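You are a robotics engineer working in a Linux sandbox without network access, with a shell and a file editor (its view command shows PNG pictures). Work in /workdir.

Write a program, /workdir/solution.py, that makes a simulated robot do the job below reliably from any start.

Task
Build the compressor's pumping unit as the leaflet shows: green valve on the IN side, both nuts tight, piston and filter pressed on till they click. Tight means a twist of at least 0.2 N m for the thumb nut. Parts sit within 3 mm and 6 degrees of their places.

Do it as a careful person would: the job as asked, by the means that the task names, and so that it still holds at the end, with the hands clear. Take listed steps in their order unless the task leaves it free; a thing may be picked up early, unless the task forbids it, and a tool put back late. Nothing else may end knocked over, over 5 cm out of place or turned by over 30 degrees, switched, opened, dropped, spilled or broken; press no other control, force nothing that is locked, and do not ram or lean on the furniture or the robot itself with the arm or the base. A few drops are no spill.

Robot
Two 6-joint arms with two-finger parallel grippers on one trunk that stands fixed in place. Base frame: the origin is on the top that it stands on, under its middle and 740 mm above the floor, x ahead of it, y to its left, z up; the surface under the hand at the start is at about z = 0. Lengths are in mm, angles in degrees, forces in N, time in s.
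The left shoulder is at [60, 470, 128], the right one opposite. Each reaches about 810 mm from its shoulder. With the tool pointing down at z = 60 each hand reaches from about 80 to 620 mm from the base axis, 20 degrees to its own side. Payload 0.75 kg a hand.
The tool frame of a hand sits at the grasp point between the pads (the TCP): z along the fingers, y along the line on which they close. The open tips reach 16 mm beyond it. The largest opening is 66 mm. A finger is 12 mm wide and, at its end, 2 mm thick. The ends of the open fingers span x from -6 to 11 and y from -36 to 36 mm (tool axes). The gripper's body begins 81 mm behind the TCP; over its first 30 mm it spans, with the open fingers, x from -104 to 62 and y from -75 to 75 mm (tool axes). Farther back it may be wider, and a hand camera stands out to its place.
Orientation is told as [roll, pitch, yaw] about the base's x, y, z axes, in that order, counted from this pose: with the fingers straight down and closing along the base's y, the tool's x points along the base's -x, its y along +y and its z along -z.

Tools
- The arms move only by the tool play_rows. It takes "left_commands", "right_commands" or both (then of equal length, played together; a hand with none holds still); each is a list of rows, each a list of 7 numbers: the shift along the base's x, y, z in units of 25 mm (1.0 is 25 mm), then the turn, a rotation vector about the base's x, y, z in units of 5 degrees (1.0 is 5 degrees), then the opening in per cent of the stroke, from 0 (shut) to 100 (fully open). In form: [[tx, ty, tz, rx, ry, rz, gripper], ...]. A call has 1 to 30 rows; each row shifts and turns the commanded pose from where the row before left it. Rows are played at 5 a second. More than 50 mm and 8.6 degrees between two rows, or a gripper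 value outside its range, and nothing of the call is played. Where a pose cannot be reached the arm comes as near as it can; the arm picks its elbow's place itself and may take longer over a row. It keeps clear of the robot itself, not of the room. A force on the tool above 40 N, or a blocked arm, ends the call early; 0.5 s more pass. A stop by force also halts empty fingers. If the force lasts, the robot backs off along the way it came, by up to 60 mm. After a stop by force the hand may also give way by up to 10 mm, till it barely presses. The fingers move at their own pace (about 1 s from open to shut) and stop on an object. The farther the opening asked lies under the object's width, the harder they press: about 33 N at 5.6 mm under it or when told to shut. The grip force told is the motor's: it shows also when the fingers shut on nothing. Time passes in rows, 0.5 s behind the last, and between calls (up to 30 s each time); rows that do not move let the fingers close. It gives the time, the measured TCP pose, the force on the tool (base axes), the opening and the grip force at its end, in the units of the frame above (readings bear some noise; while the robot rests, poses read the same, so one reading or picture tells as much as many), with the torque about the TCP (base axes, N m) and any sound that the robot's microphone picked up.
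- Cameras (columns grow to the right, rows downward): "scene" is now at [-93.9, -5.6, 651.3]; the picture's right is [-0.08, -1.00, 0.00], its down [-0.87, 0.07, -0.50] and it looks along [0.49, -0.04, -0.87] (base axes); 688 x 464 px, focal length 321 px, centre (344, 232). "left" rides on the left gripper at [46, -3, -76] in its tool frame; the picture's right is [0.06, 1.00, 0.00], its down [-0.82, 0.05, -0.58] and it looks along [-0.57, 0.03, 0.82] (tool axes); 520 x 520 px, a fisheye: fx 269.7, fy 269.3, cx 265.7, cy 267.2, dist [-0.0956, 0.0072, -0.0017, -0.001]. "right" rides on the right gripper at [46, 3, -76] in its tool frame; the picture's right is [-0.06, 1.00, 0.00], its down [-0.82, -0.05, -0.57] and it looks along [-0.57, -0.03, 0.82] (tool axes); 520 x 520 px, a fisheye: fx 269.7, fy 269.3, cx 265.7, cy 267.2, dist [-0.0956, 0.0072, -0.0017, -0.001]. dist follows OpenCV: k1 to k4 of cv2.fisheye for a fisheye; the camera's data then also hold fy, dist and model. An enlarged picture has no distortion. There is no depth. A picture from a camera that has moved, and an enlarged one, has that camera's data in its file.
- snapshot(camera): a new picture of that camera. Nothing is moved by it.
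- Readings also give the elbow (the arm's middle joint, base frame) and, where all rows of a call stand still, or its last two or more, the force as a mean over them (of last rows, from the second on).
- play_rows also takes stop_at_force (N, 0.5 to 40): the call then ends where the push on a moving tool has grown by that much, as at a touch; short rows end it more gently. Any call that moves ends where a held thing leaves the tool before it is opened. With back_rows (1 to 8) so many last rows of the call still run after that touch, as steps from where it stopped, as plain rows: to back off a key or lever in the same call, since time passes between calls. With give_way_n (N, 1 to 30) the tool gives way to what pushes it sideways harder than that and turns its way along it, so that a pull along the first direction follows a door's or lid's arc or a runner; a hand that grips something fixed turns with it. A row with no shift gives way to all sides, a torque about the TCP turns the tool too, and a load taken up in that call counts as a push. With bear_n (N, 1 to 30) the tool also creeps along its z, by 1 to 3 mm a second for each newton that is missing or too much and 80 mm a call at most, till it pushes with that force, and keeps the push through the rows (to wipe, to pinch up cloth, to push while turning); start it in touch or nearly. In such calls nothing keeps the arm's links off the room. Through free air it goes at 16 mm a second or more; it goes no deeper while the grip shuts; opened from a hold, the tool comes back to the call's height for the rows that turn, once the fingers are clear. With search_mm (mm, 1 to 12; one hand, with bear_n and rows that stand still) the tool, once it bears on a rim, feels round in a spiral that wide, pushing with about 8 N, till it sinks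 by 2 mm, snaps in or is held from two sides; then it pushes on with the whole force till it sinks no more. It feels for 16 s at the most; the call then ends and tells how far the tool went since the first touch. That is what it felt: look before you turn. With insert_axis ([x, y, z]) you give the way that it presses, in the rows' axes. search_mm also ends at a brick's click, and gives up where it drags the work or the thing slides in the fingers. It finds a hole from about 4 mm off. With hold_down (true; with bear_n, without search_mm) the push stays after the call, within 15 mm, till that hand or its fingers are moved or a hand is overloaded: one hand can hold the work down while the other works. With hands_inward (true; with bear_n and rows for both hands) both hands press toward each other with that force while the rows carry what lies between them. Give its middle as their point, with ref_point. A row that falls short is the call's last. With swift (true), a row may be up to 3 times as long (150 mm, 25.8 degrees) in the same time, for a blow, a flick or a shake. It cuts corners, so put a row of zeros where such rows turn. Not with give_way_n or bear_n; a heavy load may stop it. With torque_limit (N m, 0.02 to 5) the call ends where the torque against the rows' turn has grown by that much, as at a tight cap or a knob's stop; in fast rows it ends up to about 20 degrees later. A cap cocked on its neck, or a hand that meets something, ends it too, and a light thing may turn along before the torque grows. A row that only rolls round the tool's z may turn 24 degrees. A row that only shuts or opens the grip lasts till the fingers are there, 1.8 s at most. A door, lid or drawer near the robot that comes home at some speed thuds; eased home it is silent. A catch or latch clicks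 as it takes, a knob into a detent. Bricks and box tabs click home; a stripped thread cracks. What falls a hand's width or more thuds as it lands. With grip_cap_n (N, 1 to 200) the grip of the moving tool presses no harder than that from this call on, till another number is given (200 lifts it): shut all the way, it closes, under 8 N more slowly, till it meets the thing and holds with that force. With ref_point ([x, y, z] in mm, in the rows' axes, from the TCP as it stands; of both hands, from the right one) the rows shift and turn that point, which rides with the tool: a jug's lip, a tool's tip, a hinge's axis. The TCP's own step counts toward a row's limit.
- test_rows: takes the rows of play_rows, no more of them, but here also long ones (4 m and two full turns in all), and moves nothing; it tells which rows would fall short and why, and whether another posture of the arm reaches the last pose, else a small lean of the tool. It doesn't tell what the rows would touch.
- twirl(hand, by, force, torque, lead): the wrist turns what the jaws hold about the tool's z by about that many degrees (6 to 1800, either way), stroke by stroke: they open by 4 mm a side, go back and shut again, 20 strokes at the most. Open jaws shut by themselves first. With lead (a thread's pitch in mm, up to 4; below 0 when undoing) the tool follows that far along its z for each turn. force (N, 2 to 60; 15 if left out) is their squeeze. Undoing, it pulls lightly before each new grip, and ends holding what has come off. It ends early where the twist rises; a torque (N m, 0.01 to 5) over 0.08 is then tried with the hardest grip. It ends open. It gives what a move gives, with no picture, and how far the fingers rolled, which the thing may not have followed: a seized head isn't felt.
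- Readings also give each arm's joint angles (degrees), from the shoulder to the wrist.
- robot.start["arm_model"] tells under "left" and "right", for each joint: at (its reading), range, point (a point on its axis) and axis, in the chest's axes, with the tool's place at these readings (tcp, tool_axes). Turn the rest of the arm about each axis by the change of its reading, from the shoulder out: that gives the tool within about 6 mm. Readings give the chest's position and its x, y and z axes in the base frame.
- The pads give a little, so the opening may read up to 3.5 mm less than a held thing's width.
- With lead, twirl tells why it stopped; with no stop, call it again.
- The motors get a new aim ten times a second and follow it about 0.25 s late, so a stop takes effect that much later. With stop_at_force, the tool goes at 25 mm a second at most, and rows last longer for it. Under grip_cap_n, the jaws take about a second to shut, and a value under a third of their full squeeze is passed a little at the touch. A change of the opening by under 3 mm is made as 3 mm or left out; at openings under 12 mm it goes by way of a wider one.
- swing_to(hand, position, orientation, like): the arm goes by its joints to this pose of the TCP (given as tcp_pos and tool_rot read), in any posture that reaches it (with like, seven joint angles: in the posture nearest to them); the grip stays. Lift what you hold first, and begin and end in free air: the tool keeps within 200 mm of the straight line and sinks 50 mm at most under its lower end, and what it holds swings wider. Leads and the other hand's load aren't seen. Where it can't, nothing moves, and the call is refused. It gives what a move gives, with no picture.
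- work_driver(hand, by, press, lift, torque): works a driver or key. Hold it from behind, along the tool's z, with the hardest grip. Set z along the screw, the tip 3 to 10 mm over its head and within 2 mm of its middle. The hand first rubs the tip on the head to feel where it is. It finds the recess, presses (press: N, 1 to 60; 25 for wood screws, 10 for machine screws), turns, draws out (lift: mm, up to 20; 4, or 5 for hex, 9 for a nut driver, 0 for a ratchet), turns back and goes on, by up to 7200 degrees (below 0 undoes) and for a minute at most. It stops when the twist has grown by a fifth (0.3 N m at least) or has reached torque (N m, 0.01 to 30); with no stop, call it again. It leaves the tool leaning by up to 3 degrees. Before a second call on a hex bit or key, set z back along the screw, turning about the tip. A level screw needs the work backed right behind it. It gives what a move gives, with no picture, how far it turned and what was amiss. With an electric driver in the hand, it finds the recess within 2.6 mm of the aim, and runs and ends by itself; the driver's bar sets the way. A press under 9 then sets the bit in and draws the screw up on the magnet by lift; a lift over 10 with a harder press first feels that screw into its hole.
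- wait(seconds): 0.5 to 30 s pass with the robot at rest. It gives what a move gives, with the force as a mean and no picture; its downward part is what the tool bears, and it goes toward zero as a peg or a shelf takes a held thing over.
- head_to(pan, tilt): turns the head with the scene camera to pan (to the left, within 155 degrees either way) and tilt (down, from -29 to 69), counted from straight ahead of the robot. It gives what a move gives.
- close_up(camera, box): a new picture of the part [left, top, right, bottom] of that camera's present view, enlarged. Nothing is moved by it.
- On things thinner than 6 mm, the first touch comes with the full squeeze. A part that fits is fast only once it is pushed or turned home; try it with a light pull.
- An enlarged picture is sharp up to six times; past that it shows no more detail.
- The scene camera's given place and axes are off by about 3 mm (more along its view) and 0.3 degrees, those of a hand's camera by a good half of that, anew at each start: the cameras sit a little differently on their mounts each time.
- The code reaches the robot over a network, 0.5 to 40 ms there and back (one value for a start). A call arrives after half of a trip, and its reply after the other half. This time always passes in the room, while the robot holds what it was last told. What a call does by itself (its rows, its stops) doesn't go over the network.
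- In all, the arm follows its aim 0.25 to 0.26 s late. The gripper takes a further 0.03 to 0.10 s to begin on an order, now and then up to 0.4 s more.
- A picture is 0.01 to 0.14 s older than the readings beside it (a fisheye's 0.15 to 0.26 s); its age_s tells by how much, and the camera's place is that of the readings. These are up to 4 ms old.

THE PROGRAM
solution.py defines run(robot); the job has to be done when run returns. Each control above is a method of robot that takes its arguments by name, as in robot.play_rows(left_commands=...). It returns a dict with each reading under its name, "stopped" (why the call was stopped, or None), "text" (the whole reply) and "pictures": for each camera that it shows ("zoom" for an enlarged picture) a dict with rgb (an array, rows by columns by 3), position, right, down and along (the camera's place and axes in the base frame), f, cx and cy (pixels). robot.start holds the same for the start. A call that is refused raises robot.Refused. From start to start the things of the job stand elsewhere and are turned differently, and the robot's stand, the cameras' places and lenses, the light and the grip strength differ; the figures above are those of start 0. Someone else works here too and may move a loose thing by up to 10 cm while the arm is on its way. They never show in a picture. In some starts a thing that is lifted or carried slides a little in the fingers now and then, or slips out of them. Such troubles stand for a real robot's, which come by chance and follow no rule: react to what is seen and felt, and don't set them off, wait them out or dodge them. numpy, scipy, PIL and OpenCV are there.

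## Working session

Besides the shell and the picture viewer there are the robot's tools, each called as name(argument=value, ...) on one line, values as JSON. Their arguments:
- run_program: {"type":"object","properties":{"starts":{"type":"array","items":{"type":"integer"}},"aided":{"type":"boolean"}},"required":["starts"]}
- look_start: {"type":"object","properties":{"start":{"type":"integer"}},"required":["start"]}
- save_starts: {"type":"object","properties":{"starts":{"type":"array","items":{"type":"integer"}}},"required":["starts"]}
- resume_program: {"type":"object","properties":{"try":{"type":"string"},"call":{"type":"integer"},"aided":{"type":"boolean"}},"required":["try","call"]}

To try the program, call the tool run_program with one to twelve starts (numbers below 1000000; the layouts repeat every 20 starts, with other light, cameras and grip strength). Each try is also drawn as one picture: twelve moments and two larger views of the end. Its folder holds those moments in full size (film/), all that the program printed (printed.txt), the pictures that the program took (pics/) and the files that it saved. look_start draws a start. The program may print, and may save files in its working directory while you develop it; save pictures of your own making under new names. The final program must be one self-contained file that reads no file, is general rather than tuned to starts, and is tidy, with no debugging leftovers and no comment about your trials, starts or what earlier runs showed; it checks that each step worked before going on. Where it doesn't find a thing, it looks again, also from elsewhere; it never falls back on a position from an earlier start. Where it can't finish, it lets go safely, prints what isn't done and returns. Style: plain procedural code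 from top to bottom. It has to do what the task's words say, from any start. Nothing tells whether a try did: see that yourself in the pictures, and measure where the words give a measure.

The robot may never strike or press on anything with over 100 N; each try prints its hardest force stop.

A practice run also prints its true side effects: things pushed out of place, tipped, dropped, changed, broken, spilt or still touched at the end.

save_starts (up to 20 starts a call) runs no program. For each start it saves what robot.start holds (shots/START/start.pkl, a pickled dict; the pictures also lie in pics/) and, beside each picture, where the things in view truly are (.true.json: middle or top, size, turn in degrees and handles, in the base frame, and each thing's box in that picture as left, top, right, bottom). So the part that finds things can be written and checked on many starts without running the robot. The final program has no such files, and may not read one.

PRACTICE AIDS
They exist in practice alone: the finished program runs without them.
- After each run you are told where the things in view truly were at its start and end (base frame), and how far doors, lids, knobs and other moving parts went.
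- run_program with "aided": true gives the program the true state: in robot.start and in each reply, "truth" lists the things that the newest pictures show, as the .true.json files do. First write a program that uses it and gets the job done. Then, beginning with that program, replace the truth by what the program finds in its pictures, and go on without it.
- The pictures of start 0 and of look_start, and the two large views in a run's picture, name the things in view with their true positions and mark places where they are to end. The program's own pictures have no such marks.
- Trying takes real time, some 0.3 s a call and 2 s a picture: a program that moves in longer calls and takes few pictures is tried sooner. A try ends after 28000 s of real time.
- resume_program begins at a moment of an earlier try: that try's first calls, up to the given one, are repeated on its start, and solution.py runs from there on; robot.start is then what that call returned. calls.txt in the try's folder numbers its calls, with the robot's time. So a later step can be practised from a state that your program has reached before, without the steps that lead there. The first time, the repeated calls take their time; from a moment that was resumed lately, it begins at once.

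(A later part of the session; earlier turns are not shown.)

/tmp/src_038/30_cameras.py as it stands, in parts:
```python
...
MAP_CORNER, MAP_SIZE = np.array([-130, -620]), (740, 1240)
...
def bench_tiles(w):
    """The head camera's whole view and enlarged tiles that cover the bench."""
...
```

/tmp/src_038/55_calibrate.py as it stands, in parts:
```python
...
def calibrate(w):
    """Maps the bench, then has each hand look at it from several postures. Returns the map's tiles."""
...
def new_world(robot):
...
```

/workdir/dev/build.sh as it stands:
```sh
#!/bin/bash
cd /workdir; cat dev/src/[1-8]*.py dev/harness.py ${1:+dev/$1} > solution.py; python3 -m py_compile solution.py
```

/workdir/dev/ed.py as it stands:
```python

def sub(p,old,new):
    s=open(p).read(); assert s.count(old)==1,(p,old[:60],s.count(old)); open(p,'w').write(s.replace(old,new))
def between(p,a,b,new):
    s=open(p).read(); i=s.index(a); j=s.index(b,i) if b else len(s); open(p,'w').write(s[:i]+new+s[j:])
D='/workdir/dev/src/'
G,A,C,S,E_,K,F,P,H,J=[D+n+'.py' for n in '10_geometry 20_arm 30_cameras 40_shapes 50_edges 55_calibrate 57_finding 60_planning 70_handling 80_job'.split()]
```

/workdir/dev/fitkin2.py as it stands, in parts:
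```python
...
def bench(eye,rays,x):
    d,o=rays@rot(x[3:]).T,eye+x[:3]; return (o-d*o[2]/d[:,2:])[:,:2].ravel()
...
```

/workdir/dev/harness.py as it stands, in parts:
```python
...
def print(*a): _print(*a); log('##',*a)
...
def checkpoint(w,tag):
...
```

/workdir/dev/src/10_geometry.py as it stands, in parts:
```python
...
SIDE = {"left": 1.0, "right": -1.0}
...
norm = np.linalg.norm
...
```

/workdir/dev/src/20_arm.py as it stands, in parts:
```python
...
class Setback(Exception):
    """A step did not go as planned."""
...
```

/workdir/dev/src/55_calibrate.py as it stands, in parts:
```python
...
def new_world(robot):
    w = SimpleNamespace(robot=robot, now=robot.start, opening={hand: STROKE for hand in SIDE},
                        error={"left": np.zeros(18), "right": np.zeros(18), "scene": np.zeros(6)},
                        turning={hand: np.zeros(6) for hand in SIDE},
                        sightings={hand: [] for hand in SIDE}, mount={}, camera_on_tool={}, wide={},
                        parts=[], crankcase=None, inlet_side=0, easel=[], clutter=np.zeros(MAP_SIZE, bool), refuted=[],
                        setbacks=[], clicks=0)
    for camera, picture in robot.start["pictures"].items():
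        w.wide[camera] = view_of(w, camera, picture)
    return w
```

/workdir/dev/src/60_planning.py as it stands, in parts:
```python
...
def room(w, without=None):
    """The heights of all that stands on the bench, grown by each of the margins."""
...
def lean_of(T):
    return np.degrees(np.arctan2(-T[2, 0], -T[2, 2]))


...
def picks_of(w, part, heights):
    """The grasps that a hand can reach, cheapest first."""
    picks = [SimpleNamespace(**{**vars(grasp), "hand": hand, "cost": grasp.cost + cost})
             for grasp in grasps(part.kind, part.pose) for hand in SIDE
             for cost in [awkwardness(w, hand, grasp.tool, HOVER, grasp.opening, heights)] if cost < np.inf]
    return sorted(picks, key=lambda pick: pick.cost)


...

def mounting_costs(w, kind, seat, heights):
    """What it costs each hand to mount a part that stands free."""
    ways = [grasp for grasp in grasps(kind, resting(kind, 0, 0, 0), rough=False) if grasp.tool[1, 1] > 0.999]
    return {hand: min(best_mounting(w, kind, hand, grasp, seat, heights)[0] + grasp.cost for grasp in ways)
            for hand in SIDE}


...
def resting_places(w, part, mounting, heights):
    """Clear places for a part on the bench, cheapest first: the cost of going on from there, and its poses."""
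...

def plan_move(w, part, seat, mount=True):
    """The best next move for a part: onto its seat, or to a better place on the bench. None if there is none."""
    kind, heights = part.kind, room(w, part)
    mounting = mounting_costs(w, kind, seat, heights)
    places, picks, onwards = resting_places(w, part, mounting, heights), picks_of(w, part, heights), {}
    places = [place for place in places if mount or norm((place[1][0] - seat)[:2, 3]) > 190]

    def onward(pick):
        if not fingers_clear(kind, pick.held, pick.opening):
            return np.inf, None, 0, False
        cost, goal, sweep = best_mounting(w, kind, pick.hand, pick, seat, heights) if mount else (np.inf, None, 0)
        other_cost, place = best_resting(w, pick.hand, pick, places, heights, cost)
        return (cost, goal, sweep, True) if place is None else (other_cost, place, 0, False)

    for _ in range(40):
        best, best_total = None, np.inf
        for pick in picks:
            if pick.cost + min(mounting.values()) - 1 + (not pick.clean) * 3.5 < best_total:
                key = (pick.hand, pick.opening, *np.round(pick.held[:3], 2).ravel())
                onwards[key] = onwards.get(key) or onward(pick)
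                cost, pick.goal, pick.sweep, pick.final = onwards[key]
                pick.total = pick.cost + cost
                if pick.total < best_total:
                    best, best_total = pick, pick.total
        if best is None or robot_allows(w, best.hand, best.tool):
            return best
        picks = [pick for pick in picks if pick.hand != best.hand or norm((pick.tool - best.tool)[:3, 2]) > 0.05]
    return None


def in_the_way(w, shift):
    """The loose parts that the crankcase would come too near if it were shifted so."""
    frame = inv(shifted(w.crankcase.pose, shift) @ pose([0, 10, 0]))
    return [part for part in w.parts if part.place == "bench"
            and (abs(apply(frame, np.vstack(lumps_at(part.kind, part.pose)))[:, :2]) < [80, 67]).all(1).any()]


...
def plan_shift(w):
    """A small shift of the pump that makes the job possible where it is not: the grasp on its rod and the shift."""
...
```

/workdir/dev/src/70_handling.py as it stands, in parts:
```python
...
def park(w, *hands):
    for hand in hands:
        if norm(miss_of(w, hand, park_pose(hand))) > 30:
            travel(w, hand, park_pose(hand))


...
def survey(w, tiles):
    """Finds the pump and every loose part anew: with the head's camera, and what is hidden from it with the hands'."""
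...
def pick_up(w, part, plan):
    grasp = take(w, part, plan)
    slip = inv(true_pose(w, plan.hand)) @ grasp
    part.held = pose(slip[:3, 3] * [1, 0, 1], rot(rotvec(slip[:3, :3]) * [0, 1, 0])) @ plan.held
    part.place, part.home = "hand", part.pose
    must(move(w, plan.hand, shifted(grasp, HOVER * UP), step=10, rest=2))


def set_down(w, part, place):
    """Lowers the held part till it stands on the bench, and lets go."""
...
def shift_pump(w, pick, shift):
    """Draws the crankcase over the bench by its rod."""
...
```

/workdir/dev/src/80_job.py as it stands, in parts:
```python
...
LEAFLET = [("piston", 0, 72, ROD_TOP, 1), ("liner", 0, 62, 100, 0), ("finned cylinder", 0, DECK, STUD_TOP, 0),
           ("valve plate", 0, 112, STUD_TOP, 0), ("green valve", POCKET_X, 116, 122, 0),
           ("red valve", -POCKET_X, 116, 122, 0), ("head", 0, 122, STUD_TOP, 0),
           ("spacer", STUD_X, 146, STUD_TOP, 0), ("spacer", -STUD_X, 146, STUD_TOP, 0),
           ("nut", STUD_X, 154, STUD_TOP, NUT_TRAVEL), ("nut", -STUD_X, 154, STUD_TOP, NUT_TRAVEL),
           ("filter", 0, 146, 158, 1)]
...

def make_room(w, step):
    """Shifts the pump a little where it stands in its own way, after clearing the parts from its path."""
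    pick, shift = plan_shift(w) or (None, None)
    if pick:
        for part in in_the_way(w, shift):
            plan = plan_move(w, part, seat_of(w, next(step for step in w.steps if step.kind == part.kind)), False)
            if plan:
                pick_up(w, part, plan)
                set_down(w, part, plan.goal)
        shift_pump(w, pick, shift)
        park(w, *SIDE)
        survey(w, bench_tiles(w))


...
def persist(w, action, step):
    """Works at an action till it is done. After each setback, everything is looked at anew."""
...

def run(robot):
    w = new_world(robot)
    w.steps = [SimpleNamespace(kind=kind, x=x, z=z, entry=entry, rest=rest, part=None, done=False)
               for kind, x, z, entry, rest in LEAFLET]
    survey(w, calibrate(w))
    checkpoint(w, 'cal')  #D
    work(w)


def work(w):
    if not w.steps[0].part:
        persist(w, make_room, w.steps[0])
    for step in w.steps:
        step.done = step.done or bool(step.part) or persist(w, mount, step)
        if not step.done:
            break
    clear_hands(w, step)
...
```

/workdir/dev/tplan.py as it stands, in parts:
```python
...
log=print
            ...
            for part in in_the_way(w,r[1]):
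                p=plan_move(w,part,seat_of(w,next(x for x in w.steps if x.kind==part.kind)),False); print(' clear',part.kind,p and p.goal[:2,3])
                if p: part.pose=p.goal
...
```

```bash
cd /workdir; cat > /tmp/e.py <<'EOF'
exec(open('/workdir/dev/ed.py').read())
sub(P,'''def plan_move(w, part, seat, mount=True):
    """The best next move for a part: onto its seat, or to a better place on the bench. None if there is none."""
    kind, heights = part.kind, room(w, part)
    mounting = mounting_costs(w, kind, seat, heights)
    places, picks, onwards = resting_places(w, part, mounting, heights), picks_of(w, part, heights), {}
    places = [place for place in places if mount or norm((place[1][0] - seat)[:2, 3]) > 190]
''','''def plan_move(w, part, seat=None):
    """The best next move for a part: onto its seat, or to a better place on the bench. None if there is none.

    Without a seat, the part is only taken well away from the pump."""
    kind, heights, mount = part.kind, room(w, part), seat is not None
    mounting = mounting_costs(w, kind, seat, heights) if mount else dict.fromkeys(SIDE, 0.0)
    places, picks, onwards = resting_places(w, part, mounting, heights), picks_of(w, part, heights), {}
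    places = [place for place in places if mount or norm((place[1][0] - w.crankcase.pose)[:2, 3]) > 190]
''')
between(J,'def make_room','def mount','''def prepare(w, step):
    """Gets to know the bench. Where the pump stands in its own way, clears its path and shifts it a little."""
    if w.grain is None:
        survey(w, calibrate(w))
    if not w.inlet_side:
        raise Setback("the crankcase and its labels are not found")
    checkpoint(w, 'cal')  #D
    pick, shift = plan_shift(w) or (None, None)
    if pick:
        for part in in_the_way(w, shift):
            plan = plan_move(w, part)
            log('clear', part.kind, plan and (plan.hand, plan.goal[:3, 3], plan.clean, lean_of(plan.tool)))  #D
            if plan:
                pick_up(w, part, plan)
                set_down(w, part, plan.goal)
        log('shift', shift, pick.hand, lean_of(pick.tool), 'call', _N[0])  #D
        shift_pump(w, pick, shift)
        park(w, *SIDE)
        survey(w, bench_tiles(w))
        checkpoint(w, 'shifted')  #D


''')
between(J,'def run(robot)',None,'''def run(robot):
    w = new_world(robot)
    w.steps = [SimpleNamespace(kind=kind, x=x, z=z, entry=entry, rest=rest, part=None)
               for kind, x, z, entry, rest in LEAFLET]
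    work(w, list(w.steps), True)  #D
#D
#D
def work(w, undone, fresh):  #D
    undone = list(w.steps) if fresh else undone  #D
    if not fresh or persist(w, prepare, undone[0]):
        while undone and persist(w, mount, undone[0]):
            undone.pop(0)
    persist(w, clear_hands, (undone or w.steps)[0])
    if undone:
        print("Not done:", ", ".join(step.kind for step in undone))
''')
sub(K,"parts=[], crankcase=None, inlet_side=0, easel=[], clutter=np.zeros(MAP_SIZE, bool), refuted=[],\n                        setbacks=[], clicks=0)","grain=None, parts=[], crankcase=None, inlet_side=0, easel=[], clutter=np.zeros(MAP_SIZE, bool),\n                        refuted=[], setbacks=[], clicks=0)")
EOF
python3 /tmp/e.py; sed -i 's/p=plan_move(w,part,seat_of(w,next(x for x in w.steps if x.kind==part.kind)),False)/p=plan_move(w,part)/' dev/tplan.py; dev/build.sh; cat dev/lib.py | head -20; cd dev; timeout 500 python3 tplan.py 4
```

```text
import glob as _g
for _f in sorted(_g.glob('/workdir/dev/src/[1-8]*.py')): exec(compile(open(_f).read(),_f,'exec'))
import pickle,glob,sys,json,os
from util import montage,loadpic
np.set_printoptions(precision=2,suppress=True,linewidth=170)
def draw(view,edges,T=np.eye(4),col=(255,0,255),im=None,gamma=0.65):
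    if im is None: im=np.ascontiguousarray((255*(view.rgb/255.)**gamma).astype(np.uint8))
    for p in project(view,apply(T,edges[:,:3])): cv2.circle(im,(int(p[0]*16),int(p[1]*16)),14,col,-1,cv2.LINE_AA,4)
    return im
  shift [  0. -42.   0.] 4545.7 []
  shift [ 21.   -36.37   0.  ] 3540.9 []
  shift [ 36.37 -21.     0.  ] 563.3 ['valve plate', 'nut']
  shift [42.  0.  0.] 542.6 ['valve plate']
  shift [36.37 21.    0.  ] 556.1 ['valve plate', 'red valve']
  shift [21.   36.37  0.  ] 567.1 ['valve plate', 'red valve']
  shift [ 0. 42.  0.] 3562.4 ['red valve']
  shift [-21.    36.37   0.  ] 4571.7 ['red valve']
  shift [-36.37  21.     0.  ] 7564.6 ['red valve', 'spacer']
  shift [-42.   0.   0.] 8537.3 []
  shift [-36.37 -21.     0.  ] 6555.6 []
  shift [-21.   -36.37   0.  ] 6544.7 []
shift [42.  0.  0.] left -35.0 3.444824132242273
 clear valve plate [278. 180.]
4 [162  30] spa:R58/58!>R-10/-10 240s
```

run_program(starts=[44,49,50,52,55,56,58,59])

```text
start 44: the program ran to its end; ended at 396 s after 275 calls; force stops 0; side effects: none; picture: runs/039_start44/film.png
truly, at the start (base frame, mm): cylinder liner middle [201.0, 357.0, 25.0], turned 50.0 degrees; finned cylinder middle [162.0, 238.0, 23.0], turned -25.0 degrees; valve plate middle [259.0, 74.0, 5.0], turned -157.0 degrees; inlet valve middle [114.0, -220.0, 10.0], turned -148.0 degrees; outlet valve middle [157.0, 137.0, 10.0], turned -38.0 degrees; cylinder head middle [240.0, -163.0, 18.0], turned 26.0 degrees; black spacer middle [22.0, 123.0, 4.0], turned -8.0 degrees; black spacer middle [-49.0, -198.0, 4.0], turned -2.0 degrees; piston middle [39.0, 286.0, 14.0], turned 106.0 degrees; thumb nut middle [236.0, -69.0, 7.0], turned 157.0 degrees; thumb nut middle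 [420.0, -219.0, 7.0], turned -144.0 degrees; intake filter middle [128.0, -274.0, 15.0], turned -156.0 degrees; leaflet middle [452.0, 52.0, 133.0], turned -96.0 degrees; pump crankcase middle [130.0, 30.0, 81.0], turned -90.0 degrees
truly, at the end (base frame, mm): cylinder liner middle [201.0, 357.0, 25.0], turned 50.0 degrees; finned cylinder middle [162.0, 238.0, 23.0], turned -25.0 degrees; valve plate middle [277.0, 176.0, 5.0], turned 120.0 degrees; inlet valve middle [114.0, -220.0, 10.0], turned -148.0 degrees; outlet valve middle [157.0, 137.0, 10.0], turned -38.0 degrees; cylinder head middle [240.0, -163.0, 18.0], turned 26.0 degrees; black spacer middle [22.0, 123.0, 4.0], turned -8.0 degrees; black spacer middle [-49.0, -198.0, 4.0], turned -2.0 degrees; piston middle [154.0, 25.0, 86.0], turned 162.0 degrees; thumb nut middle [236.0, -69.0, 7.0], turned 157.0 degrees; thumb nut middle [420.0, -219.0, 7.0], turned -144.0 degrees; intake filter middle [128.0, -274.0, 15.0], turned -156.0 degrees; regulator bonnet middle [205.0, 670.0, 32.0], turned -90.0 degrees; pressure gauge middle [90.0, 673.0, 43.0], turned -90.0 degrees; wooden stand middle [90.0, 725.0, 11.0], turned -90.0 degrees; valve plunger middle [180.0, 800.0, 25.0], turned -90.0 degrees
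Trouble with the piston: the piston does not sit on its place
Trouble with the piston: the piston does not sit on its place
Trouble with the piston: the piston does not sit on its place
Trouble with the piston: the piston does not sit on its place
Trouble with the piston: the piston does not sit on its place
Trouble with the piston: the piston does not sit on its place
Trouble with the piston: the piston does not sit on its place
Trouble with the piston: the piston does not sit on its place
Not done: piston, liner, finned cylinder, valve plate, green valve, red valve, head, spacer, spacer, nut, nut, filter

start 49: the program ran to its end; ended at 799 s after 593 calls; force stops 4, the hardest at 40 N; side effects: none; picture: runs/039_start49/film.png
truly, at the start (base frame, mm): cylinder liner middle [191.0, 205.0, 25.0], turned -37.0 degrees; finned cylinder middle [290.0, 317.0, 23.0], turned 162.0 degrees; valve plate middle [335.0, 82.0, 5.0], turned 78.0 degrees; inlet valve middle [317.0, -127.0, 10.0], turned 49.0 degrees; outlet valve middle [379.0, -138.0, 10.0], turned -26.0 degrees; cylinder head middle [197.0, -460.0, 18.0], turned -85.0 degrees; black spacer middle [482.0, -245.0, 4.0], turned 31.0 degrees; black spacer middle [271.0, -169.0, 4.0], turned 152.0 degrees; piston middle [157.0, -190.0, 14.0], turned -142.0 degrees; thumb nut middle [95.0, -124.0, 7.0], turned -12.0 degrees; thumb nut middle [321.0, -440.0, 7.0], turned 83.0 degrees; intake filter middle [238.0, -214.0, 15.0], turned 0.0 degrees; pump crankcase middle [230.0, -70.0, 81.0], turned -90.0 degrees; leaflet middle [521.0, 15.0, 133.0], turned -92.0 degrees
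truly, at the end (base frame, mm): cylinder liner middle [221.0, -80.0, 87.0], turned -60.0 degrees; finned cylinder middle [169.0, 145.0, 44.0], turned -80.0 degrees; valve plate middle [335.0, 82.0, 5.0], turned 78.0 degrees; inlet valve middle [317.0, -127.0, 10.0], turned 49.0 degrees; outlet valve middle [379.0, -138.0, 10.0], turned -26.0 degrees; cylinder head middle [197.0, -460.0, 18.0], turned -85.0 degrees; black spacer middle [271.0, -169.0, 4.0], turned 152.0 degrees; piston middle [220.0, -80.0, 86.0], turned -160.0 degrees; thumb nut middle [95.0, -124.0, 7.0], turned -12.0 degrees; thumb nut middle [321.0, -440.0, 7.0], turned 83.0 degrees; intake filter middle [238.0, -214.0, 15.0], turned 0.0 degrees; pressure gauge middle [190.0, 573.0, 43.0], turned -90.0 degrees; regulator bonnet middle [305.0, 570.0, 32.0], turned -90.0 degrees; wooden stand middle [190.0, 625.0, 11.0], turned -90.0 degrees; blue coupler middle [190.0, 677.0, 34.0], turned -90.0 degrees; valve plunger middle [280.0, 700.0, 25.0], turned -90.0 degrees
Trouble with the finned cylinder: stopped in row 5 (left hand): the force on the tool passed its limit at 40 N (th
Trouble with the finned cylinder: stopped in row 3 (left hand): the force on the tool passed its limit at 40 N (th
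Trouble with the finned cylinder: stopped in row 3 (left hand): the force on the tool passed its limit at 40 N (th
Trouble with the finned cylinder: stopped in row 3 (left hand): the force on the tool passed its limit at 40 N (th
Trouble with the finned cylinder: the finned cylinder is not where it was
Trouble with the finned cylinder: the finned cylinder is not where it was
Trouble with the finned cylinder: the finned cylinder is not where it was
Trouble with the finned cylinder: there is no finned cylinder that a hand can get at
Not done: finned cylinder, valve plate, green valve, red valve, head, spacer, spacer, nut, nut, filter

start 50: the program ran to its end; ended at 412 s after 267 calls; force stops 1, the hardest at 40 N; side effects: none; picture: runs/039_start50/film.png
truly, at the start (base frame, mm): cylinder liner middle [256.0, 205.0, 25.0], turned -145.0 degrees; finned cylinder middle [319.0, 16.0, 23.0], turned -163.0 degrees; valve plate middle [172.0, 132.0, 5.0], turned -1.0 degrees; inlet valve middle [394.0, -170.0, 10.0], turned -18.0 degrees; outlet valve middle [301.0, -344.0, 10.0], turned -114.0 degrees; cylinder head middle [428.0, -409.0, 18.0], turned -176.0 degrees; black spacer middle [205.0, -461.0, 4.0], turned 4.0 degrees; black spacer middle [408.0, -12.0, 4.0], turned -22.0 degrees; piston middle [44.0, 187.0, 14.0], turned 105.0 degrees; thumb nut middle [173.0, -391.0, 7.0], turned -83.0 degrees; thumb nut middle [304.0, -404.0, 7.0], turned 107.0 degrees; intake filter middle [112.0, -70.0, 15.0], turned -50.0 degrees; regulator bonnet middle [305.0, 520.0, 32.0], turned -90.0 degrees; pressure gauge middle [190.0, 523.0, 43.0], turned -90.0 degrees; blue coupler middle [190.0, 627.0, 34.0], turned -90.0 degrees; wooden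 stand middle [190.0, 575.0, 11.0], turned -90.0 degrees
truly, at the end (base frame, mm): cylinder liner middle [256.0, 205.0, 25.0], turned -145.0 degrees; finned cylinder middle [319.0, 16.0, 23.0], turned -163.0 degrees; valve plate middle [172.0, 132.0, 5.0], turned -1.0 degrees; inlet valve middle [394.0, -170.0, 10.0], turned -18.0 degrees; outlet valve middle [301.0, -344.0, 10.0], turned -114.0 degrees; cylinder head middle [428.0, -409.0, 18.0], turned -176.0 degrees; black spacer middle [205.0, -461.0, 4.0], turned 4.0 degrees; black spacer middle [408.0, -12.0, 4.0], turned -22.0 degrees; piston middle [231.0, -122.0, 86.0], turned 169.0 degrees; thumb nut middle [173.0, -391.0, 7.0], turned -83.0 degrees; thumb nut middle [304.0, -404.0, 7.0], turned 107.0 degrees; intake filter middle [112.0, -70.0, 15.0], turned -50.0 degrees; pressure gauge middle [190.0, 523.0, 43.0], turned -90.0 degrees; regulator bonnet middle [305.0, 520.0, 32.0], turned -90.0 degrees; blue coupler middle [190.0, 627.0, 34.0], turned -90.0 degrees; wooden stand middle [190.0, 575.0, 11.0], turned -90.0 degrees
Trouble with the piston: stopped in row 5 (left hand): the force on the tool passed its limit at 40 N (th
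Trouble with the piston: the piston does not sit on its place
Trouble with the piston: the piston does not sit on its place
Trouble with the piston: the piston does not sit on its place
Trouble with the piston: the piston does not sit on its place
Trouble with the piston: the piston does not sit on its place
Trouble with the piston: the piston does not sit on its place
Trouble with the piston: the piston does not sit on its place
Not done: piston, liner, finned cylinder, valve plate, green valve, red valve, head, spacer, spacer, nut, nut, filter

start 52: the program ran to its end; ended at 1115 s after 750 calls; force stops 0; side effects: none; picture: runs/039_start52/film.png
truly, at the start (base frame, mm): cylinder liner middle [340.0, 179.0, 25.0], turned 129.0 degrees; finned cylinder middle [34.0, 152.0, 23.0], turned 146.0 degrees; valve plate middle [306.0, 14.0, 5.0], turned -53.0 degrees; inlet valve middle [72.0, -225.0, 10.0], turned 147.0 degrees; outlet valve middle [236.0, -330.0, 10.0], turned 52.0 degrees; cylinder head middle [193.0, -175.0, 18.0], turned 81.0 degrees; black spacer middle [312.0, -329.0, 4.0], turned -62.0 degrees; black spacer middle [127.0, -271.0, 4.0], turned 87.0 degrees; piston middle [177.0, 224.0, 14.0], turned 130.0 degrees; thumb nut middle [72.0, -37.0, 7.0], turned -20.0 degrees; thumb nut middle [42.0, -104.0, 7.0], turned 43.0 degrees; intake filter middle [315.0, -168.0, 15.0], turned 7.0 degrees; regulator bonnet middle [255.0, 620.0, 32.0], turned -90.0 degrees; pressure gauge middle [140.0, 623.0, 43.0], turned -90.0 degrees; valve plunger middle [230.0, 750.0, 25.0], turned -90.0 degrees; wooden stand middle [140.0, 675.0, 11.0], turned -90.0 degrees
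truly, at the end (base frame, mm): finned cylinder middle [187.0, -6.0, 89.0], turned -88.0 degrees; valve plate middle [186.0, -6.0, 117.0], turned -88.0 degrees; cylinder head middle [187.0, -7.0, 140.0], turned 92.0 degrees; black spacer middle [185.0, 27.0, 150.0], turned 46.0 degrees; black spacer middle [188.0, -40.0, 150.0], turned 44.0 degrees; thumb nut middle [188.0, -41.0, 160.0], turned 131.0 degrees; thumb nut middle [186.0, 27.0, 160.0], turned 120.0 degrees; intake filter middle [187.0, -7.0, 168.0], turned 137.0 degrees; regulator bonnet middle [255.0, 620.0, 32.0], turned -90.0 degrees; pressure gauge middle [140.0, 623.0, 43.0], turned -90.0 degrees; wooden stand middle [140.0, 675.0, 11.0], turned -90.0 degrees; blue coupler middle [140.0, 727.0, 34.0], turned -90.0 degrees; valve plunger middle [230.0, 750.0, 25.0], turned -90.0 degrees

start 55: the program ran to its end; ended at 1061 s after 722 calls; force stops 0; side effects: none; picture: runs/039_start55/film.png
truly, at the start (base frame, mm): cylinder liner middle [274.0, 287.0, 25.0], turned 37.0 degrees; finned cylinder middle [317.0, 185.0, 23.0], turned 43.0 degrees; valve plate middle [67.0, 139.0, 5.0], turned -50.0 degrees; inlet valve middle [233.0, -250.0, 10.0], turned 170.0 degrees; outlet valve middle [116.0, -248.0, 10.0], turned 106.0 degrees; cylinder head middle [351.0, -14.0, 18.0], turned 113.0 degrees; black spacer middle [109.0, -85.0, 4.0], turned -85.0 degrees; black spacer middle [330.0, -155.0, 4.0], turned -50.0 degrees; piston middle [215.0, 175.0, 14.0], turned -110.0 degrees; thumb nut middle [114.0, 37.0, 7.0], turned 53.0 degrees; thumb nut middle [324.0, -290.0, 7.0], turned 162.0 degrees; intake filter middle [250.0, -186.0, 15.0], turned -100.0 degrees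; pump crankcase middle [230.0, 30.0, 81.0], turned -90.0 degrees; leaflet middle [550.0, -52.0, 133.0], turned -81.0 degrees
truly, at the end (base frame, mm): finned cylinder middle [219.0, -11.0, 89.0], turned -92.0 degrees; valve plate middle [219.0, -11.0, 117.0], turned 88.0 degrees; cylinder head middle [219.0, -12.0, 140.0], turned 87.0 degrees; thumb nut middle [218.0, -46.0, 160.0], turned -165.0 degrees; thumb nut middle [220.0, 22.0, 160.0], turned -26.0 degrees; intake filter middle [219.0, -12.0, 168.0], turned 56.0 degrees; regulator bonnet middle [305.0, 670.0, 32.0], turned -90.0 degrees; wooden stand middle [190.0, 725.0, 11.0], turned -90.0 degrees
Trouble with the valve plate: the valve plate is not where it was
Trouble with the valve plate: stopped in row 5 (left hand): the held thing left the tool; the commanded pose i

start 56: the program ran to its end; ended at 1205 s after 843 calls; force stops 1, the hardest at 40 N; side effects: none; picture: runs/039_start56/film.png
truly, at the start (base frame, mm): cylinder liner middle [323.0, 9.0, 25.0], turned 162.0 degrees; finned cylinder middle [251.0, 224.0, 23.0], turned -154.0 degrees; valve plate middle [47.0, 313.0, 5.0], turned -65.0 degrees; inlet valve middle [295.0, -266.0, 10.0], turned 86.0 degrees; outlet valve middle [245.0, -187.0, 10.0], turned 111.0 degrees; cylinder head middle [179.0, -220.0, 18.0], turned 87.0 degrees; black spacer middle [71.0, -181.0, 4.0], turned -66.0 degrees; black spacer middle [267.0, -19.0, 4.0], turned 127.0 degrees; piston middle [157.0, 229.0, 14.0], turned 173.0 degrees; thumb nut middle [151.0, -374.0, 7.0], turned 149.0 degrees; thumb nut middle [-48.0, -273.0, 7.0], turned -54.0 degrees; intake filter middle [2.0, -138.0, 15.0], turned -78.0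 degrees; regulator bonnet middle [255.0, 620.0, 32.0], turned -90.0 degrees; pressure gauge middle [140.0, 623.0, 43.0], turned -90.0 degrees; valve plunger middle [230.0, 750.0, 25.0], turned -90.0 degrees; wooden stand middle [140.0, 675.0, 11.0], turned -90.0 degrees
truly, at the end (base frame, mm): finned cylinder middle [170.0, -12.0, 89.0], turned -92.0 degrees; valve plate middle [170.0, -14.0, 117.0], turned 88.0 degrees; cylinder head middle [170.0, -14.0, 140.0], turned 88.0 degrees; black spacer middle [170.0, -47.0, 150.0], turned 5.0 degrees; black spacer middle [173.0, 22.0, 150.0], turned 140.0 degrees; thumb nut middle [172.0, 21.0, 160.0], turned 98.0 degrees; thumb nut middle [170.0, -47.0, 160.0], turned 153.0 degrees; intake filter middle [170.0, -14.0, 168.0], turned 5.0 degrees; regulator bonnet middle [255.0, 620.0, 32.0], turned -90.0 degrees; pressure gauge middle [140.0, 623.0, 43.0], turned -90.0 degrees; wooden stand middle [140.0, 675.0, 11.0], turned -90.0 degrees; blue coupler middle [140.0, 727.0, 34.0], turned -90.0 degrees; valve plunger middle [230.0, 750.0, 25.0], turned -90.0 degrees
Trouble with the piston: the piston does not sit on its place
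Trouble with the finned cylinder: the finned cylinder is not where it was
Trouble with the filter: stopped in row 1 (right hand): the force on the tool passed its limit at 40 N (t

start 58: the program ran to its end; ended at 290 s after 172 calls; force stops 16, the hardest at 40 N; side effects: pump barrel is still touched; picture: runs/039_start58/film.png
truly, at the start (base frame, mm): cylinder liner middle [84.0, 37.0, 25.0], turned -87.0 degrees; finned cylinder middle [93.0, 185.0, 23.0], turned 96.0 degrees; valve plate middle [231.0, 248.0, 5.0], turned 70.0 degrees; inlet valve middle [254.0, 0.0, 10.0], turned -16.0 degrees; outlet valve middle [339.0, -258.0, 10.0], turned 56.0 degrees; cylinder head middle [236.0, -521.0, 18.0], turned -145.0 degrees; black spacer middle [391.0, -375.0, 4.0], turned -178.0 degrees; black spacer middle [259.0, -430.0, 4.0], turned 147.0 degrees; piston middle [338.0, 2.0, 14.0], turned 85.0 degrees; thumb nut middle [313.0, -301.0, 7.0], turned 90.0 degrees; thumb nut middle [351.0, -167.0, 7.0], turned -18.0 degrees; intake filter middle [175.0, -390.0, 15.0], turned -47.0 degrees; regulator bonnet middle [305.0, 520.0, 32.0], turned -90.0 degrees; pressure gauge middle [190.0, 523.0, 43.0], turned -90.0 degrees; valve plunger middle [280.0, 650.0, 25.0], turned -90.0 degrees; blue coupler middle [190.0, 627.0, 34.0], turned -90.0 degrees
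truly, at the end (base frame, mm): cylinder liner middle [220.0, -119.0, 87.0], turned -131.0 degrees; finned cylinder middle [196.0, 47.0, 37.0], turned 30.0 degrees; valve plate middle [231.0, 248.0, 5.0], turned 70.0 degrees; inlet valve middle [254.0, 0.0, 10.0], turned -16.0 degrees; outlet valve middle [339.0, -258.0, 10.0], turned 56.0 degrees; cylinder head middle [236.0, -521.0, 18.0], turned -145.0 degrees; piston middle [220.0, -120.0, 86.0], turned 100.0 degrees; thumb nut middle [313.0, -301.0, 7.0], turned 90.0 degrees; thumb nut middle [351.0, -167.0, 7.0], turned -18.0 degrees; intake filter middle [175.0, -390.0, 15.0], turned -47.0 degrees; pump crankcase middle [230.0, -120.0, 81.0], turned -90.0 degrees; pressure gauge middle [190.0, 523.0, 43.0], turned -90.0 degrees; regulator bonnet middle [305.0, 520.0, 32.0], turned -90.0 degrees; blue coupler middle [190.0, 627.0, 34.0], turned -90.0 degrees; wooden stand middle [190.0, 575.0, 11.0], turned -90.0 degrees; valve plunger middle [280.0, 650.0, 25.0], turned -90.0 degrees
Trouble with the finned cylinder: stopped in row 6 (right hand): the force on the tool passed its limit at 40 N (t
Trouble with the finned cylinder: stopped in row 5 (right hand): the force on the tool passed its limit at 40 N (t
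Trouble with the finned cylinder: stopped in row 6 (right hand): the force on the tool passed its limit at 40 N (t
Trouble with the finned cylinder: stopped in row 3 (right hand): the force on the tool passed its limit at 40 N (t
Trouble with the finned cylinder: stopped in row 5 (right hand): the force on the tool passed its limit at 40 N (t
Trouble with the finned cylinder: stopped in row 3 (right hand): the force on the tool passed its limit at 40 N (t
Trouble with the finned cylinder: stopped in row 3 (right hand): the force on the tool passed its limit at 40 N (t
Trouble with the finned cylinder: stopped in row 5 (right hand): the force on the tool passed its limit at 40 N (t
Trouble with the finned cylinder: stopped in row 3 (right hand): the force on the tool passed its limit at 40 N (t
Trouble with the finned cylinder: stopped in row 4 (right hand): the force on the tool passed its limit at 40 N (t
Trouble with the finned cylinder: stopped in row 4 (right hand): the force on the tool passed its limit at 40 N (t
Trouble with the finned cylinder: stopped in row 4 (right hand): the force on the tool passed its limit at 40 N (t
Trouble with the finned cylinder: stopped in row 3 (right hand): the force on the tool passed its limit at 40 N (t
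Trouble with the finned cylinder: stopped in row 4 (right hand): the force on the tool passed its limit at 40 N (t
Trouble with the finned cylinder: stopped in row 3 (right hand): the force on the tool passed its limit at 40 N (t
Trouble with the finned cylinder: stopped in row 2 (right hand): the force on the tool passed its limit at 40 N (t
Not done: finned cylinder, valve plate, green valve, red valve, head, spacer, spacer, nut, nut, filter

start 59: the program ran to its end; ended at 1431 s after 978 calls; force stops 0; side effects: none; picture: runs/039_start59/film.png
truly, at the start (base frame, mm): cylinder liner middle [288.0, 286.0, 25.0], turned -62.0 degrees; finned cylinder middle [-16.0, 222.0, 23.0], turned -126.0 degrees; valve plate middle [289.0, 166.0, 5.0], turned -61.0 degrees; inlet valve middle [291.0, 67.0, 10.0], turned 35.0 degrees; outlet valve middle [333.0, -274.0, 10.0], turned -98.0 degrees; cylinder head middle [-6.0, -273.0, 18.0], turned 128.0 degrees; black spacer middle [304.0, -88.0, 4.0], turned -131.0 degrees; black spacer middle [438.0, -157.0, 4.0], turned 95.0 degrees; piston middle [119.0, 233.0, 14.0], turned 62.0 degrees; thumb nut middle [269.0, -312.0, 7.0], turned -152.0 degrees; thumb nut middle [84.0, -90.0, 7.0], turned -168.0 degrees; intake filter middle [396.0, -241.0, 15.0], turned 69.0 degrees; leaflet middle [487.0, 116.0, 133.0], turned -84.0 degrees; pump crankcase middle [180.0, -20.0, 81.0], turned -90.0 degrees
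truly, at the end (base frame, mm): finned cylinder middle [170.0, -9.0, 89.0], turned 88.0 degrees; valve plate middle [170.0, -10.0, 117.0], turned 88.0 degrees; cylinder head middle [170.0, -9.0, 140.0], turned 88.0 degrees; black spacer middle [172.0, 25.0, 150.0], turned -55.0 degrees; thumb nut middle [172.0, 24.0, 160.0], turned -21.0 degrees; thumb nut middle [169.0, -44.0, 160.0], turned -81.0 degrees; intake filter middle [170.0, -9.0, 168.0], turned 86.0 degrees; regulator bonnet middle [255.0, 620.0, 32.0], turned -90.0 degrees; pressure gauge middle [140.0, 623.0, 43.0], turned -90.0 degrees; wooden stand middle [140.0, 675.0, 11.0], turned -90.0 degrees
Trouble with the piston: the piston does not sit on its place
Trouble with the finned cylinder: stopped in row 7 (left hand): the held thing left the tool; the commanded pose i
Trouble with the spacer: the fingers have missed the spacer
```

```bash
cd /workdir; grep -n -E "seated|piston|press|snap|shift|clear|##|>>" runs/039_start44/log.txt | cut -c1-170 | tail -42 | head -30; echo; grep -n -E "seated|piston|press|snap|##|>>" runs/039_start50/log.txt | cut -c1-170 | head -30
```

```text
28:piston left leans -20/-20 cost 0.5/2.6 True   t 140.7 call 76
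29:[3]  locate piston [0.3 0.1 0.9] 0.74
33:[5]  fit piston [-0.8 -1.2  0.5] [-2.6  0.8  0. ] [0.88] 252
35:  >> 96 play_rows snap
38:[6]  seated 0.0 [ 0.2 -0.4  3.5] 0.82 338
39:## Trouble with the piston: the piston does not sit on its place
42:[8]  seated 0.0 [-0.  -0.1  4.2] 0.87 328
43:[9]  seated 6.0 [-0.  -0.2 -1.5] 0.9 326
44:[10]  seated 12.0 [ 0.1 -1.7  1.5] 0.83 321
47:[11]  seated 0.0 [-0.  -1.   4.3] 0.88 333
48:## Trouble with the piston: the piston does not sit on its place
51:[13]  seated 0.0 [ 0.  -0.1  4.2] 0.89 325
52:[14]  seated 6.0 [ 0.  -0.1 -1.5] 0.89 324
53:[15]  seated 12.0 [-0.  -1.9  3.9] 0.85 322
56:[16]  seated 0.0 [ 0.3 -1.2  4. ] 0.85 339
57:## Trouble with the piston: the piston does not sit on its place
60:[18]  seated 0.0 [ 0.  -0.2  4.1] 0.89 327
61:[19]  seated 6.0 [ 0.  -0.2 -1.6] 0.9 324
62:[20]  seated 12.0 [ 0.2 -1.8  3.3] 0.85 321
65:[21]  seated 0.0 [ 0.1 -0.1  3.5] 0.87 336
66:## Trouble with the piston: the piston does not sit on its place
69:[23]  seated 0.0 [-0.  -0.2  3.9] 0.91 328
70:[24]  seated 6.0 [-0.  -0.2 -1.8] 0.91 323
71:[25]  seated 12.0 [ 0.2 -2.   4.1] 0.84 321
74:[26]  seated 0.0 [-0.1 -0.5  3.8] 0.87 333
75:## Trouble with the piston: the piston does not sit on its place
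78:[28]  seated 0.0 [ 0.  -0.1  4.2] 0.91 325
79:[29]  seated 6.0 [ 0.  -0.1 -1.6] 0.92 321
80:[30]  seated 12.0 [ 0.2 -1.9  3.9] 0.84 321
83:[31]  seated 0.0 [ 0.5 -0.9  4.1] 0.87 335

4:piston left leans -25/-25 cost 0.8/4.3 True   t 53.7 call 35
5:[0]  locate piston [0.2 0.1 1.2] 0.71
9:[2]  fit piston [-0.9 -3.3  0.6] [-7.   1.8 -0. ] [0.92] 245
13:  >> 56 play_rows left hand out of reach, approached as fa:row 8 (row 8: the arm is stretched; short by 14.0 mm and 0.0 degrees)
14:  >> 63 play_rows stopped in row 5 (left hand): the force on the tool passed its limit at 40 N (the readings are from after the ; stops so far:1, the hardest at 40 N
15:## Trouble with the piston: stopped in row 5 (left hand): the force on the tool passed its limit at 40 N (th
16:  >> 64 play_rows stops so far:1, the hardest at 40 N
17:  >> 65 play_rows stops so far:1, the hardest at 40 N
18:  >> 66 play_rows stops so far:1, the hardest at 40 N
19:  >> 67 play_rows stops so far:1, the hardest at 40 N
21:  >> 75 play_rows stops so far:1, the hardest at 40 N
22:  >> 76 play_rows stops so far:1, the hardest at 40 N
24:[4]  seated 0.0 [ 0.1 -0.   4.6] 0.91 339
25:[5]  seated 6.0 [ 0.1  0.  -0.8] 0.92 334
26:[6]  seated 12.0 [ 1.1 -0.5  1.7] 0.9 324
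27:  >> 80 play_rows stops so far:1, the hardest at 40 N
28:  >> 81 play_rows stops so far:1, the hardest at 40 N
29:  >> 82 play_rows stops so far:1, the hardest at 40 N
30:  >> 83 play_rows stops so far:1, the hardest at 40 N
32:  >> 84 play_rows stops so far:1, the hardest at 40 N
33:  >> 85 play_rows stops so far:1, the hardest at 40 N
34:  >> 86 play_rows stops so far:1, the hardest at 40 N
36:  >> 87 play_rows stops so far:1, the hardest at 40 N
37:  >> 88 play_rows stops so far:1, the hardest at 40 N
38:  >> 89 play_rows stops so far:1, the hardest at 40 N
39:  >> 90 play_rows stops so far:1, the hardest at 40 N
40:  >> 91 play_rows stops so far:1, the hardest at 40 N
41:  >> 92 play_rows stops so far:1, the hardest at 40 N
42:  >> 93 play_rows stops so far:1, the hardest at 40 N
43:  >> 94 play_rows stops so far:1, the hardest at 40 N
```

```bash
cd /workdir; awk '/^finned/{f=1} f' runs/039_start49/log.txt | cut -c1-200 | head -40; echo; awk '/^finned/{f=1} f' runs/039_start58/log.txt | cut -c1-200 | head -24; cat dev/fits.py
```

```text
finned cylinder left leans 15/15 cost 0.2/1.0 True   t 187.1 call 102
[8]  locate finned cylinder [-0.4  0.2  0.8] 0.94
  settle [0.1 1.1 7.6] [ 0.2 -0.9 -1.6]
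  gripped 51.9 21.1 [ 0.2 -0.1 -2. ]
[9]  fit crankcase [-0.2 -1.3 -0. ] [-0.  0. -0.] [0.98] 42
[10]  fit finned cylinder [-0.3  0.1  0.2] [-0.6  0.2  0. ] [0.91] 350
  >> 118 play_rows stopped in row 5 (left hand): the force on the tool passed its limit at 40 N (the readings are from after the ; stops so far:1, the hardest at 40 N
## Trouble with the finned cylinder: stopped in row 5 (left hand): the force on the tool passed its limit at 40 N (th
  >> 119 play_rows stops so far:1, the hardest at 40 N
  >> 120 play_rows stopped in row 3 (left hand): the force on the tool passed its limit at 40 N (the readings are from after the ; stops so far:2, the hardest at 40 N
## Trouble with the finned cylinder: stopped in row 3 (left hand): the force on the tool passed its limit at 40 N (th
  >> 121 play_rows stops so far:2, the hardest at 40 N
  >> 122 play_rows stops so far:2, the hardest at 40 N
  >> 123 play_rows stopped in row 3 (left hand): the force on the tool passed its limit at 40 N (the readings are from after the ; stops so far:3, the hardest at 40 N
## Trouble with the finned cylinder: stopped in row 3 (left hand): the force on the tool passed its limit at 40 N (th
  >> 124 play_rows stops so far:3, the hardest at 40 N
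  >> 125 play_rows stopped in row 3 (left hand): the force on the tool passed its limit at 40 N (the readings are from after the ; stops so far:4, the hardest at 40 N
## Trouble with the finned cylinder: stopped in row 3 (left hand): the force on the tool passed its limit at 40 N (th
  >> 126 play_rows stops so far:4, the hardest at 40 N
  >> 127 play_rows stops so far:4, the hardest at 40 N
  >> 128 play_rows stops so far:4, the hardest at 40 N
  >> 129 play_rows stops so far:4, the hardest at 40 N
[11]  fit finned cylinder [-0.4 -0.5 13.5] [9.2 3.9 5.2] [0.31, 0.42] 336
  >> 131 play_rows stops so far:4, the hardest at 40 N
  >> 132 play_rows stops so far:4, the hardest at 40 N
  >> 133 play_rows stops so far:4, the hardest at 40 N
  sink 9>8.1 16>2.9 left 19.4 [-2.7, 6.4, 22.7]
  >> 134 play_rows stops so far:4, the hardest at 40 N
  >> 135 play_rows stops so far:4, the hardest at 40 N
  >> 136 play_rows stops so far:4, the hardest at 40 N
  >> 137 play_rows stops so far:4, the hardest at 40 N
  >> 138 play_rows stops so far:4, the hardest at 40 N
  >> 139 play_rows stops so far:4, the hardest at 40 N
  look for ['finned cylinder'] [ 326.5 -104.8]
  >> 148 play_rows stops so far:4, the hardest at 40 N
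  >> 149 play_rows stops so far:4, the hardest at 40 N
  look for ['finned cylinder'] [326.5 -34.8]
  >> 153 play_rows stops so far:4, the hardest at 40 N
  >> 154 play_rows stops so far:4, the hardest at 40 N
  look for ['finned cylinder'] [ 326.5 -174.8]

finned cylinder left leans -35/-35 cost 6.1/11.4 [206.  72.  -0.]  rough t 177.6 call 100
[8]  locate finned cylinder [ 0.   0.5 -0.4] 0.98
  settle [-1.   0.8  9.5] [0.2 0.3 0.5]
  gripped 53.6 24.1 [0.9 0.9 0.2]
[9]  fit finned cylinder [-2.3  0.4 -6. ] [ -2.8   0.6 -12.3] [0.56, 0.68] 321
  sink 9>6.9 16>15.0 10>5.6 4>0.2 4>1.9 left -0.0 [3.2, -0.2, 13.2]
finned cylinder right leans 5/5 cost 0.2/0.3 True   t 215.6 call 123
[10]  locate finned cylinder [ 0.4  1.  -0.8] 0.93
  settle [-1.3  0.4  4.8] [ 2.6 -0.1  2.5] [-4.3 -0.6 -1.7] [2.8 0.8 2.2] [-0.1 -0.9 -0.6]
  gripped 52.1 21.1 [ 0.3 -1.2 -2.3]
  >> 135 play_rows stopped in row 6 (right hand): the force on the tool passed its limit at 40 N (the readings are from after the; stops so far:1, the hardest at 40 N
## Trouble with the finned cylinder: stopped in row 6 (right hand): the force on the tool passed its limit at 40 N (t
  >> 136 play_rows stopped in row 5 (right hand): the force on the tool passed its limit at 40 N (the readings are from after the; stops so far:2, the hardest at 40 N
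## Trouble with the finned cylinder: stopped in row 5 (right hand): the force on the tool passed its limit at 40 N (t
  >> 137 play_rows stops so far:2, the hardest at 40 N
  >> 138 play_rows stopped in row 6 (right hand): the force on the tool passed its limit at 40 N (the readings are from after the; stops so far:3, the hardest at 40 N
## Trouble with the finned cylinder: stopped in row 6 (right hand): the force on the tool passed its limit at 40 N (t
  >> 139 play_rows stops so far:3, the hardest at 40 N
  >> 140 play_rows stops so far:3, the hardest at 40 N
  >> 141 play_rows stopped in row 3 (right hand): the force on the tool passed its limit at 40 N (the readings are from after the; stops so far:4, the hardest at 40 N
## Trouble with the finned cylinder: stopped in row 3 (right hand): the force on the tool passed its limit at 40 N (t
  >> 142 play_rows stops so far:4, the hardest at 40 N
  >> 143 play_rows stopped in row 5 (right hand): the force on the tool passed its limit at 40 N (the readings are from after the; stops so far:5, the hardest at 40 N
## Trouble with the finned cylinder: stopped in row 5 (right hand): the force on the tool passed its limit at 40 N (t
import sys,glob,cv2,numpy as np
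ims=[]
for a in sys.argv[1:]:
    d,ks=a.split(':')
    for k in ks.split(','):
        im=cv2.imread(glob.glob('/workdir/runs/%s/fit%03d.jpg'%(d.replace('_','_start'),int(k)))[0]); s=480/max(im.shape[:2]); im=cv2.resize(im,None,fx=s,fy=s,interpolation=cv2.INTER_AREA)
        ims.append(np.pad(im,((0,480-im.shape[0]),(0,480-im.shape[1]),(0,0))))
while len(ims)%3 and len(ims)>3: ims.append(0*ims[0])
cv2.imwrite('/tmp/m.png',np.vstack([np.hstack(ims[i:i+3]) for i in range(0,len(ims),3)]))
```

```bash
cd /workdir; python3 dev/fits.py 039_44:6,8 039_50:4 039_49:9,10,11; sed -n '118,121p;135p' runs/039_start49/calls.txt | cut -c1-400; ls runs/039_start49; sed -n '134,137p' runs/039_start58/calls.txt | cut -c1-600; grep -h "seated" runs/03[48]*/log.txt | head -0; for r in runs/03[489]_*; do echo -n "$(basename $r): "; awk '/^piston/{f=1} f&&/seated/{print; exit}' $r/log.txt; done
```

```text
118 211.1 s play_rows
119 212.4 s play_rows
120 213.4 s play_rows
121 215.1 s play_rows
135 234.3 s play_rows
calls.txt
cp_0.pkl
cp_1.pkl
cp_cal.pkl
film
film.png
fit000.jpg
fit001.jpg
fit002.jpg
fit003.jpg
fit004.jpg
fit005.jpg
fit006.jpg
fit007.jpg
fit008.jpg
fit009.jpg
fit010.jpg
fit011.jpg
fit012.jpg
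fit013.jpg
fit014.jpg
log.txt
pics
printed.txt
solution.py
134 235.2 s play_rows
135 237.0 s play_rows
136 239.0 s play_rows
137 240.2 s play_rows
034_start40: [4]  seated 0.0 [0.2 0.1 0.1] 0.83 349
034_start41: [3]  seated 0.0 [ 0.6 -0.1  0.6] 0.85 346
034_start46: [3]  seated 0.0 [-0.2 -0.4  0.8] 0.87 346
034_start48: [4]  seated 0.0 [-0.2  0.1  1. ] 0.88 346
038_start42: [3]  seated 0.0 [0.3 0.1 0.5] 0.86 346
038_start43: [3]  seated 0.0 [-0.1  0.4  0.2] 0.88 345
038_start45: [3]  seated 0.0 [ 0.4 -0.   0.5] 0.86 344
038_start47: [3]  seated 0.0 [-0.2  0.1  0.2] 0.9 345
038_start53: [3]  seated 0.0 [-0.1  0.2  0.8] 0.87 346
038_start58: [3]  seated 0.0 [-0.4 -0.   0.4] 0.86 345
038_start59: [3]  seated 0.0 [ 0.2 -0.7  1.6] 0.93 292
038_start66: [3]  seated 0.0 [ 0.4 -0.  -0.1] 0.85 341
039_start44: [6]  seated 0.0 [ 0.2 -0.4  3.5] 0.82 338
039_start49: [3]  seated 0.0 [-0.3 -0.1  0.8] 0.87 345
039_start50: [4]  seated 0.0 [ 0.1 -0.   4.6] 0.91 339
039_start52: [6]  seated 0.0 [-0.3 -0.   0.6] 0.91 341
039_start55: [4]  seated 0.0 [ 0.  -0.3 -0. ] 0.88 347
039_start56: [3]  seated 0.0 [ 0.3  3.9 -7.9] 0.42 291
039_start58: [3]  seated 0.0 [-0.2 -0.7  0.3] 0.87 346
039_start59: [3]  seated 0.0 [ -1.3   2.3 -12.4] 0.53 305
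```

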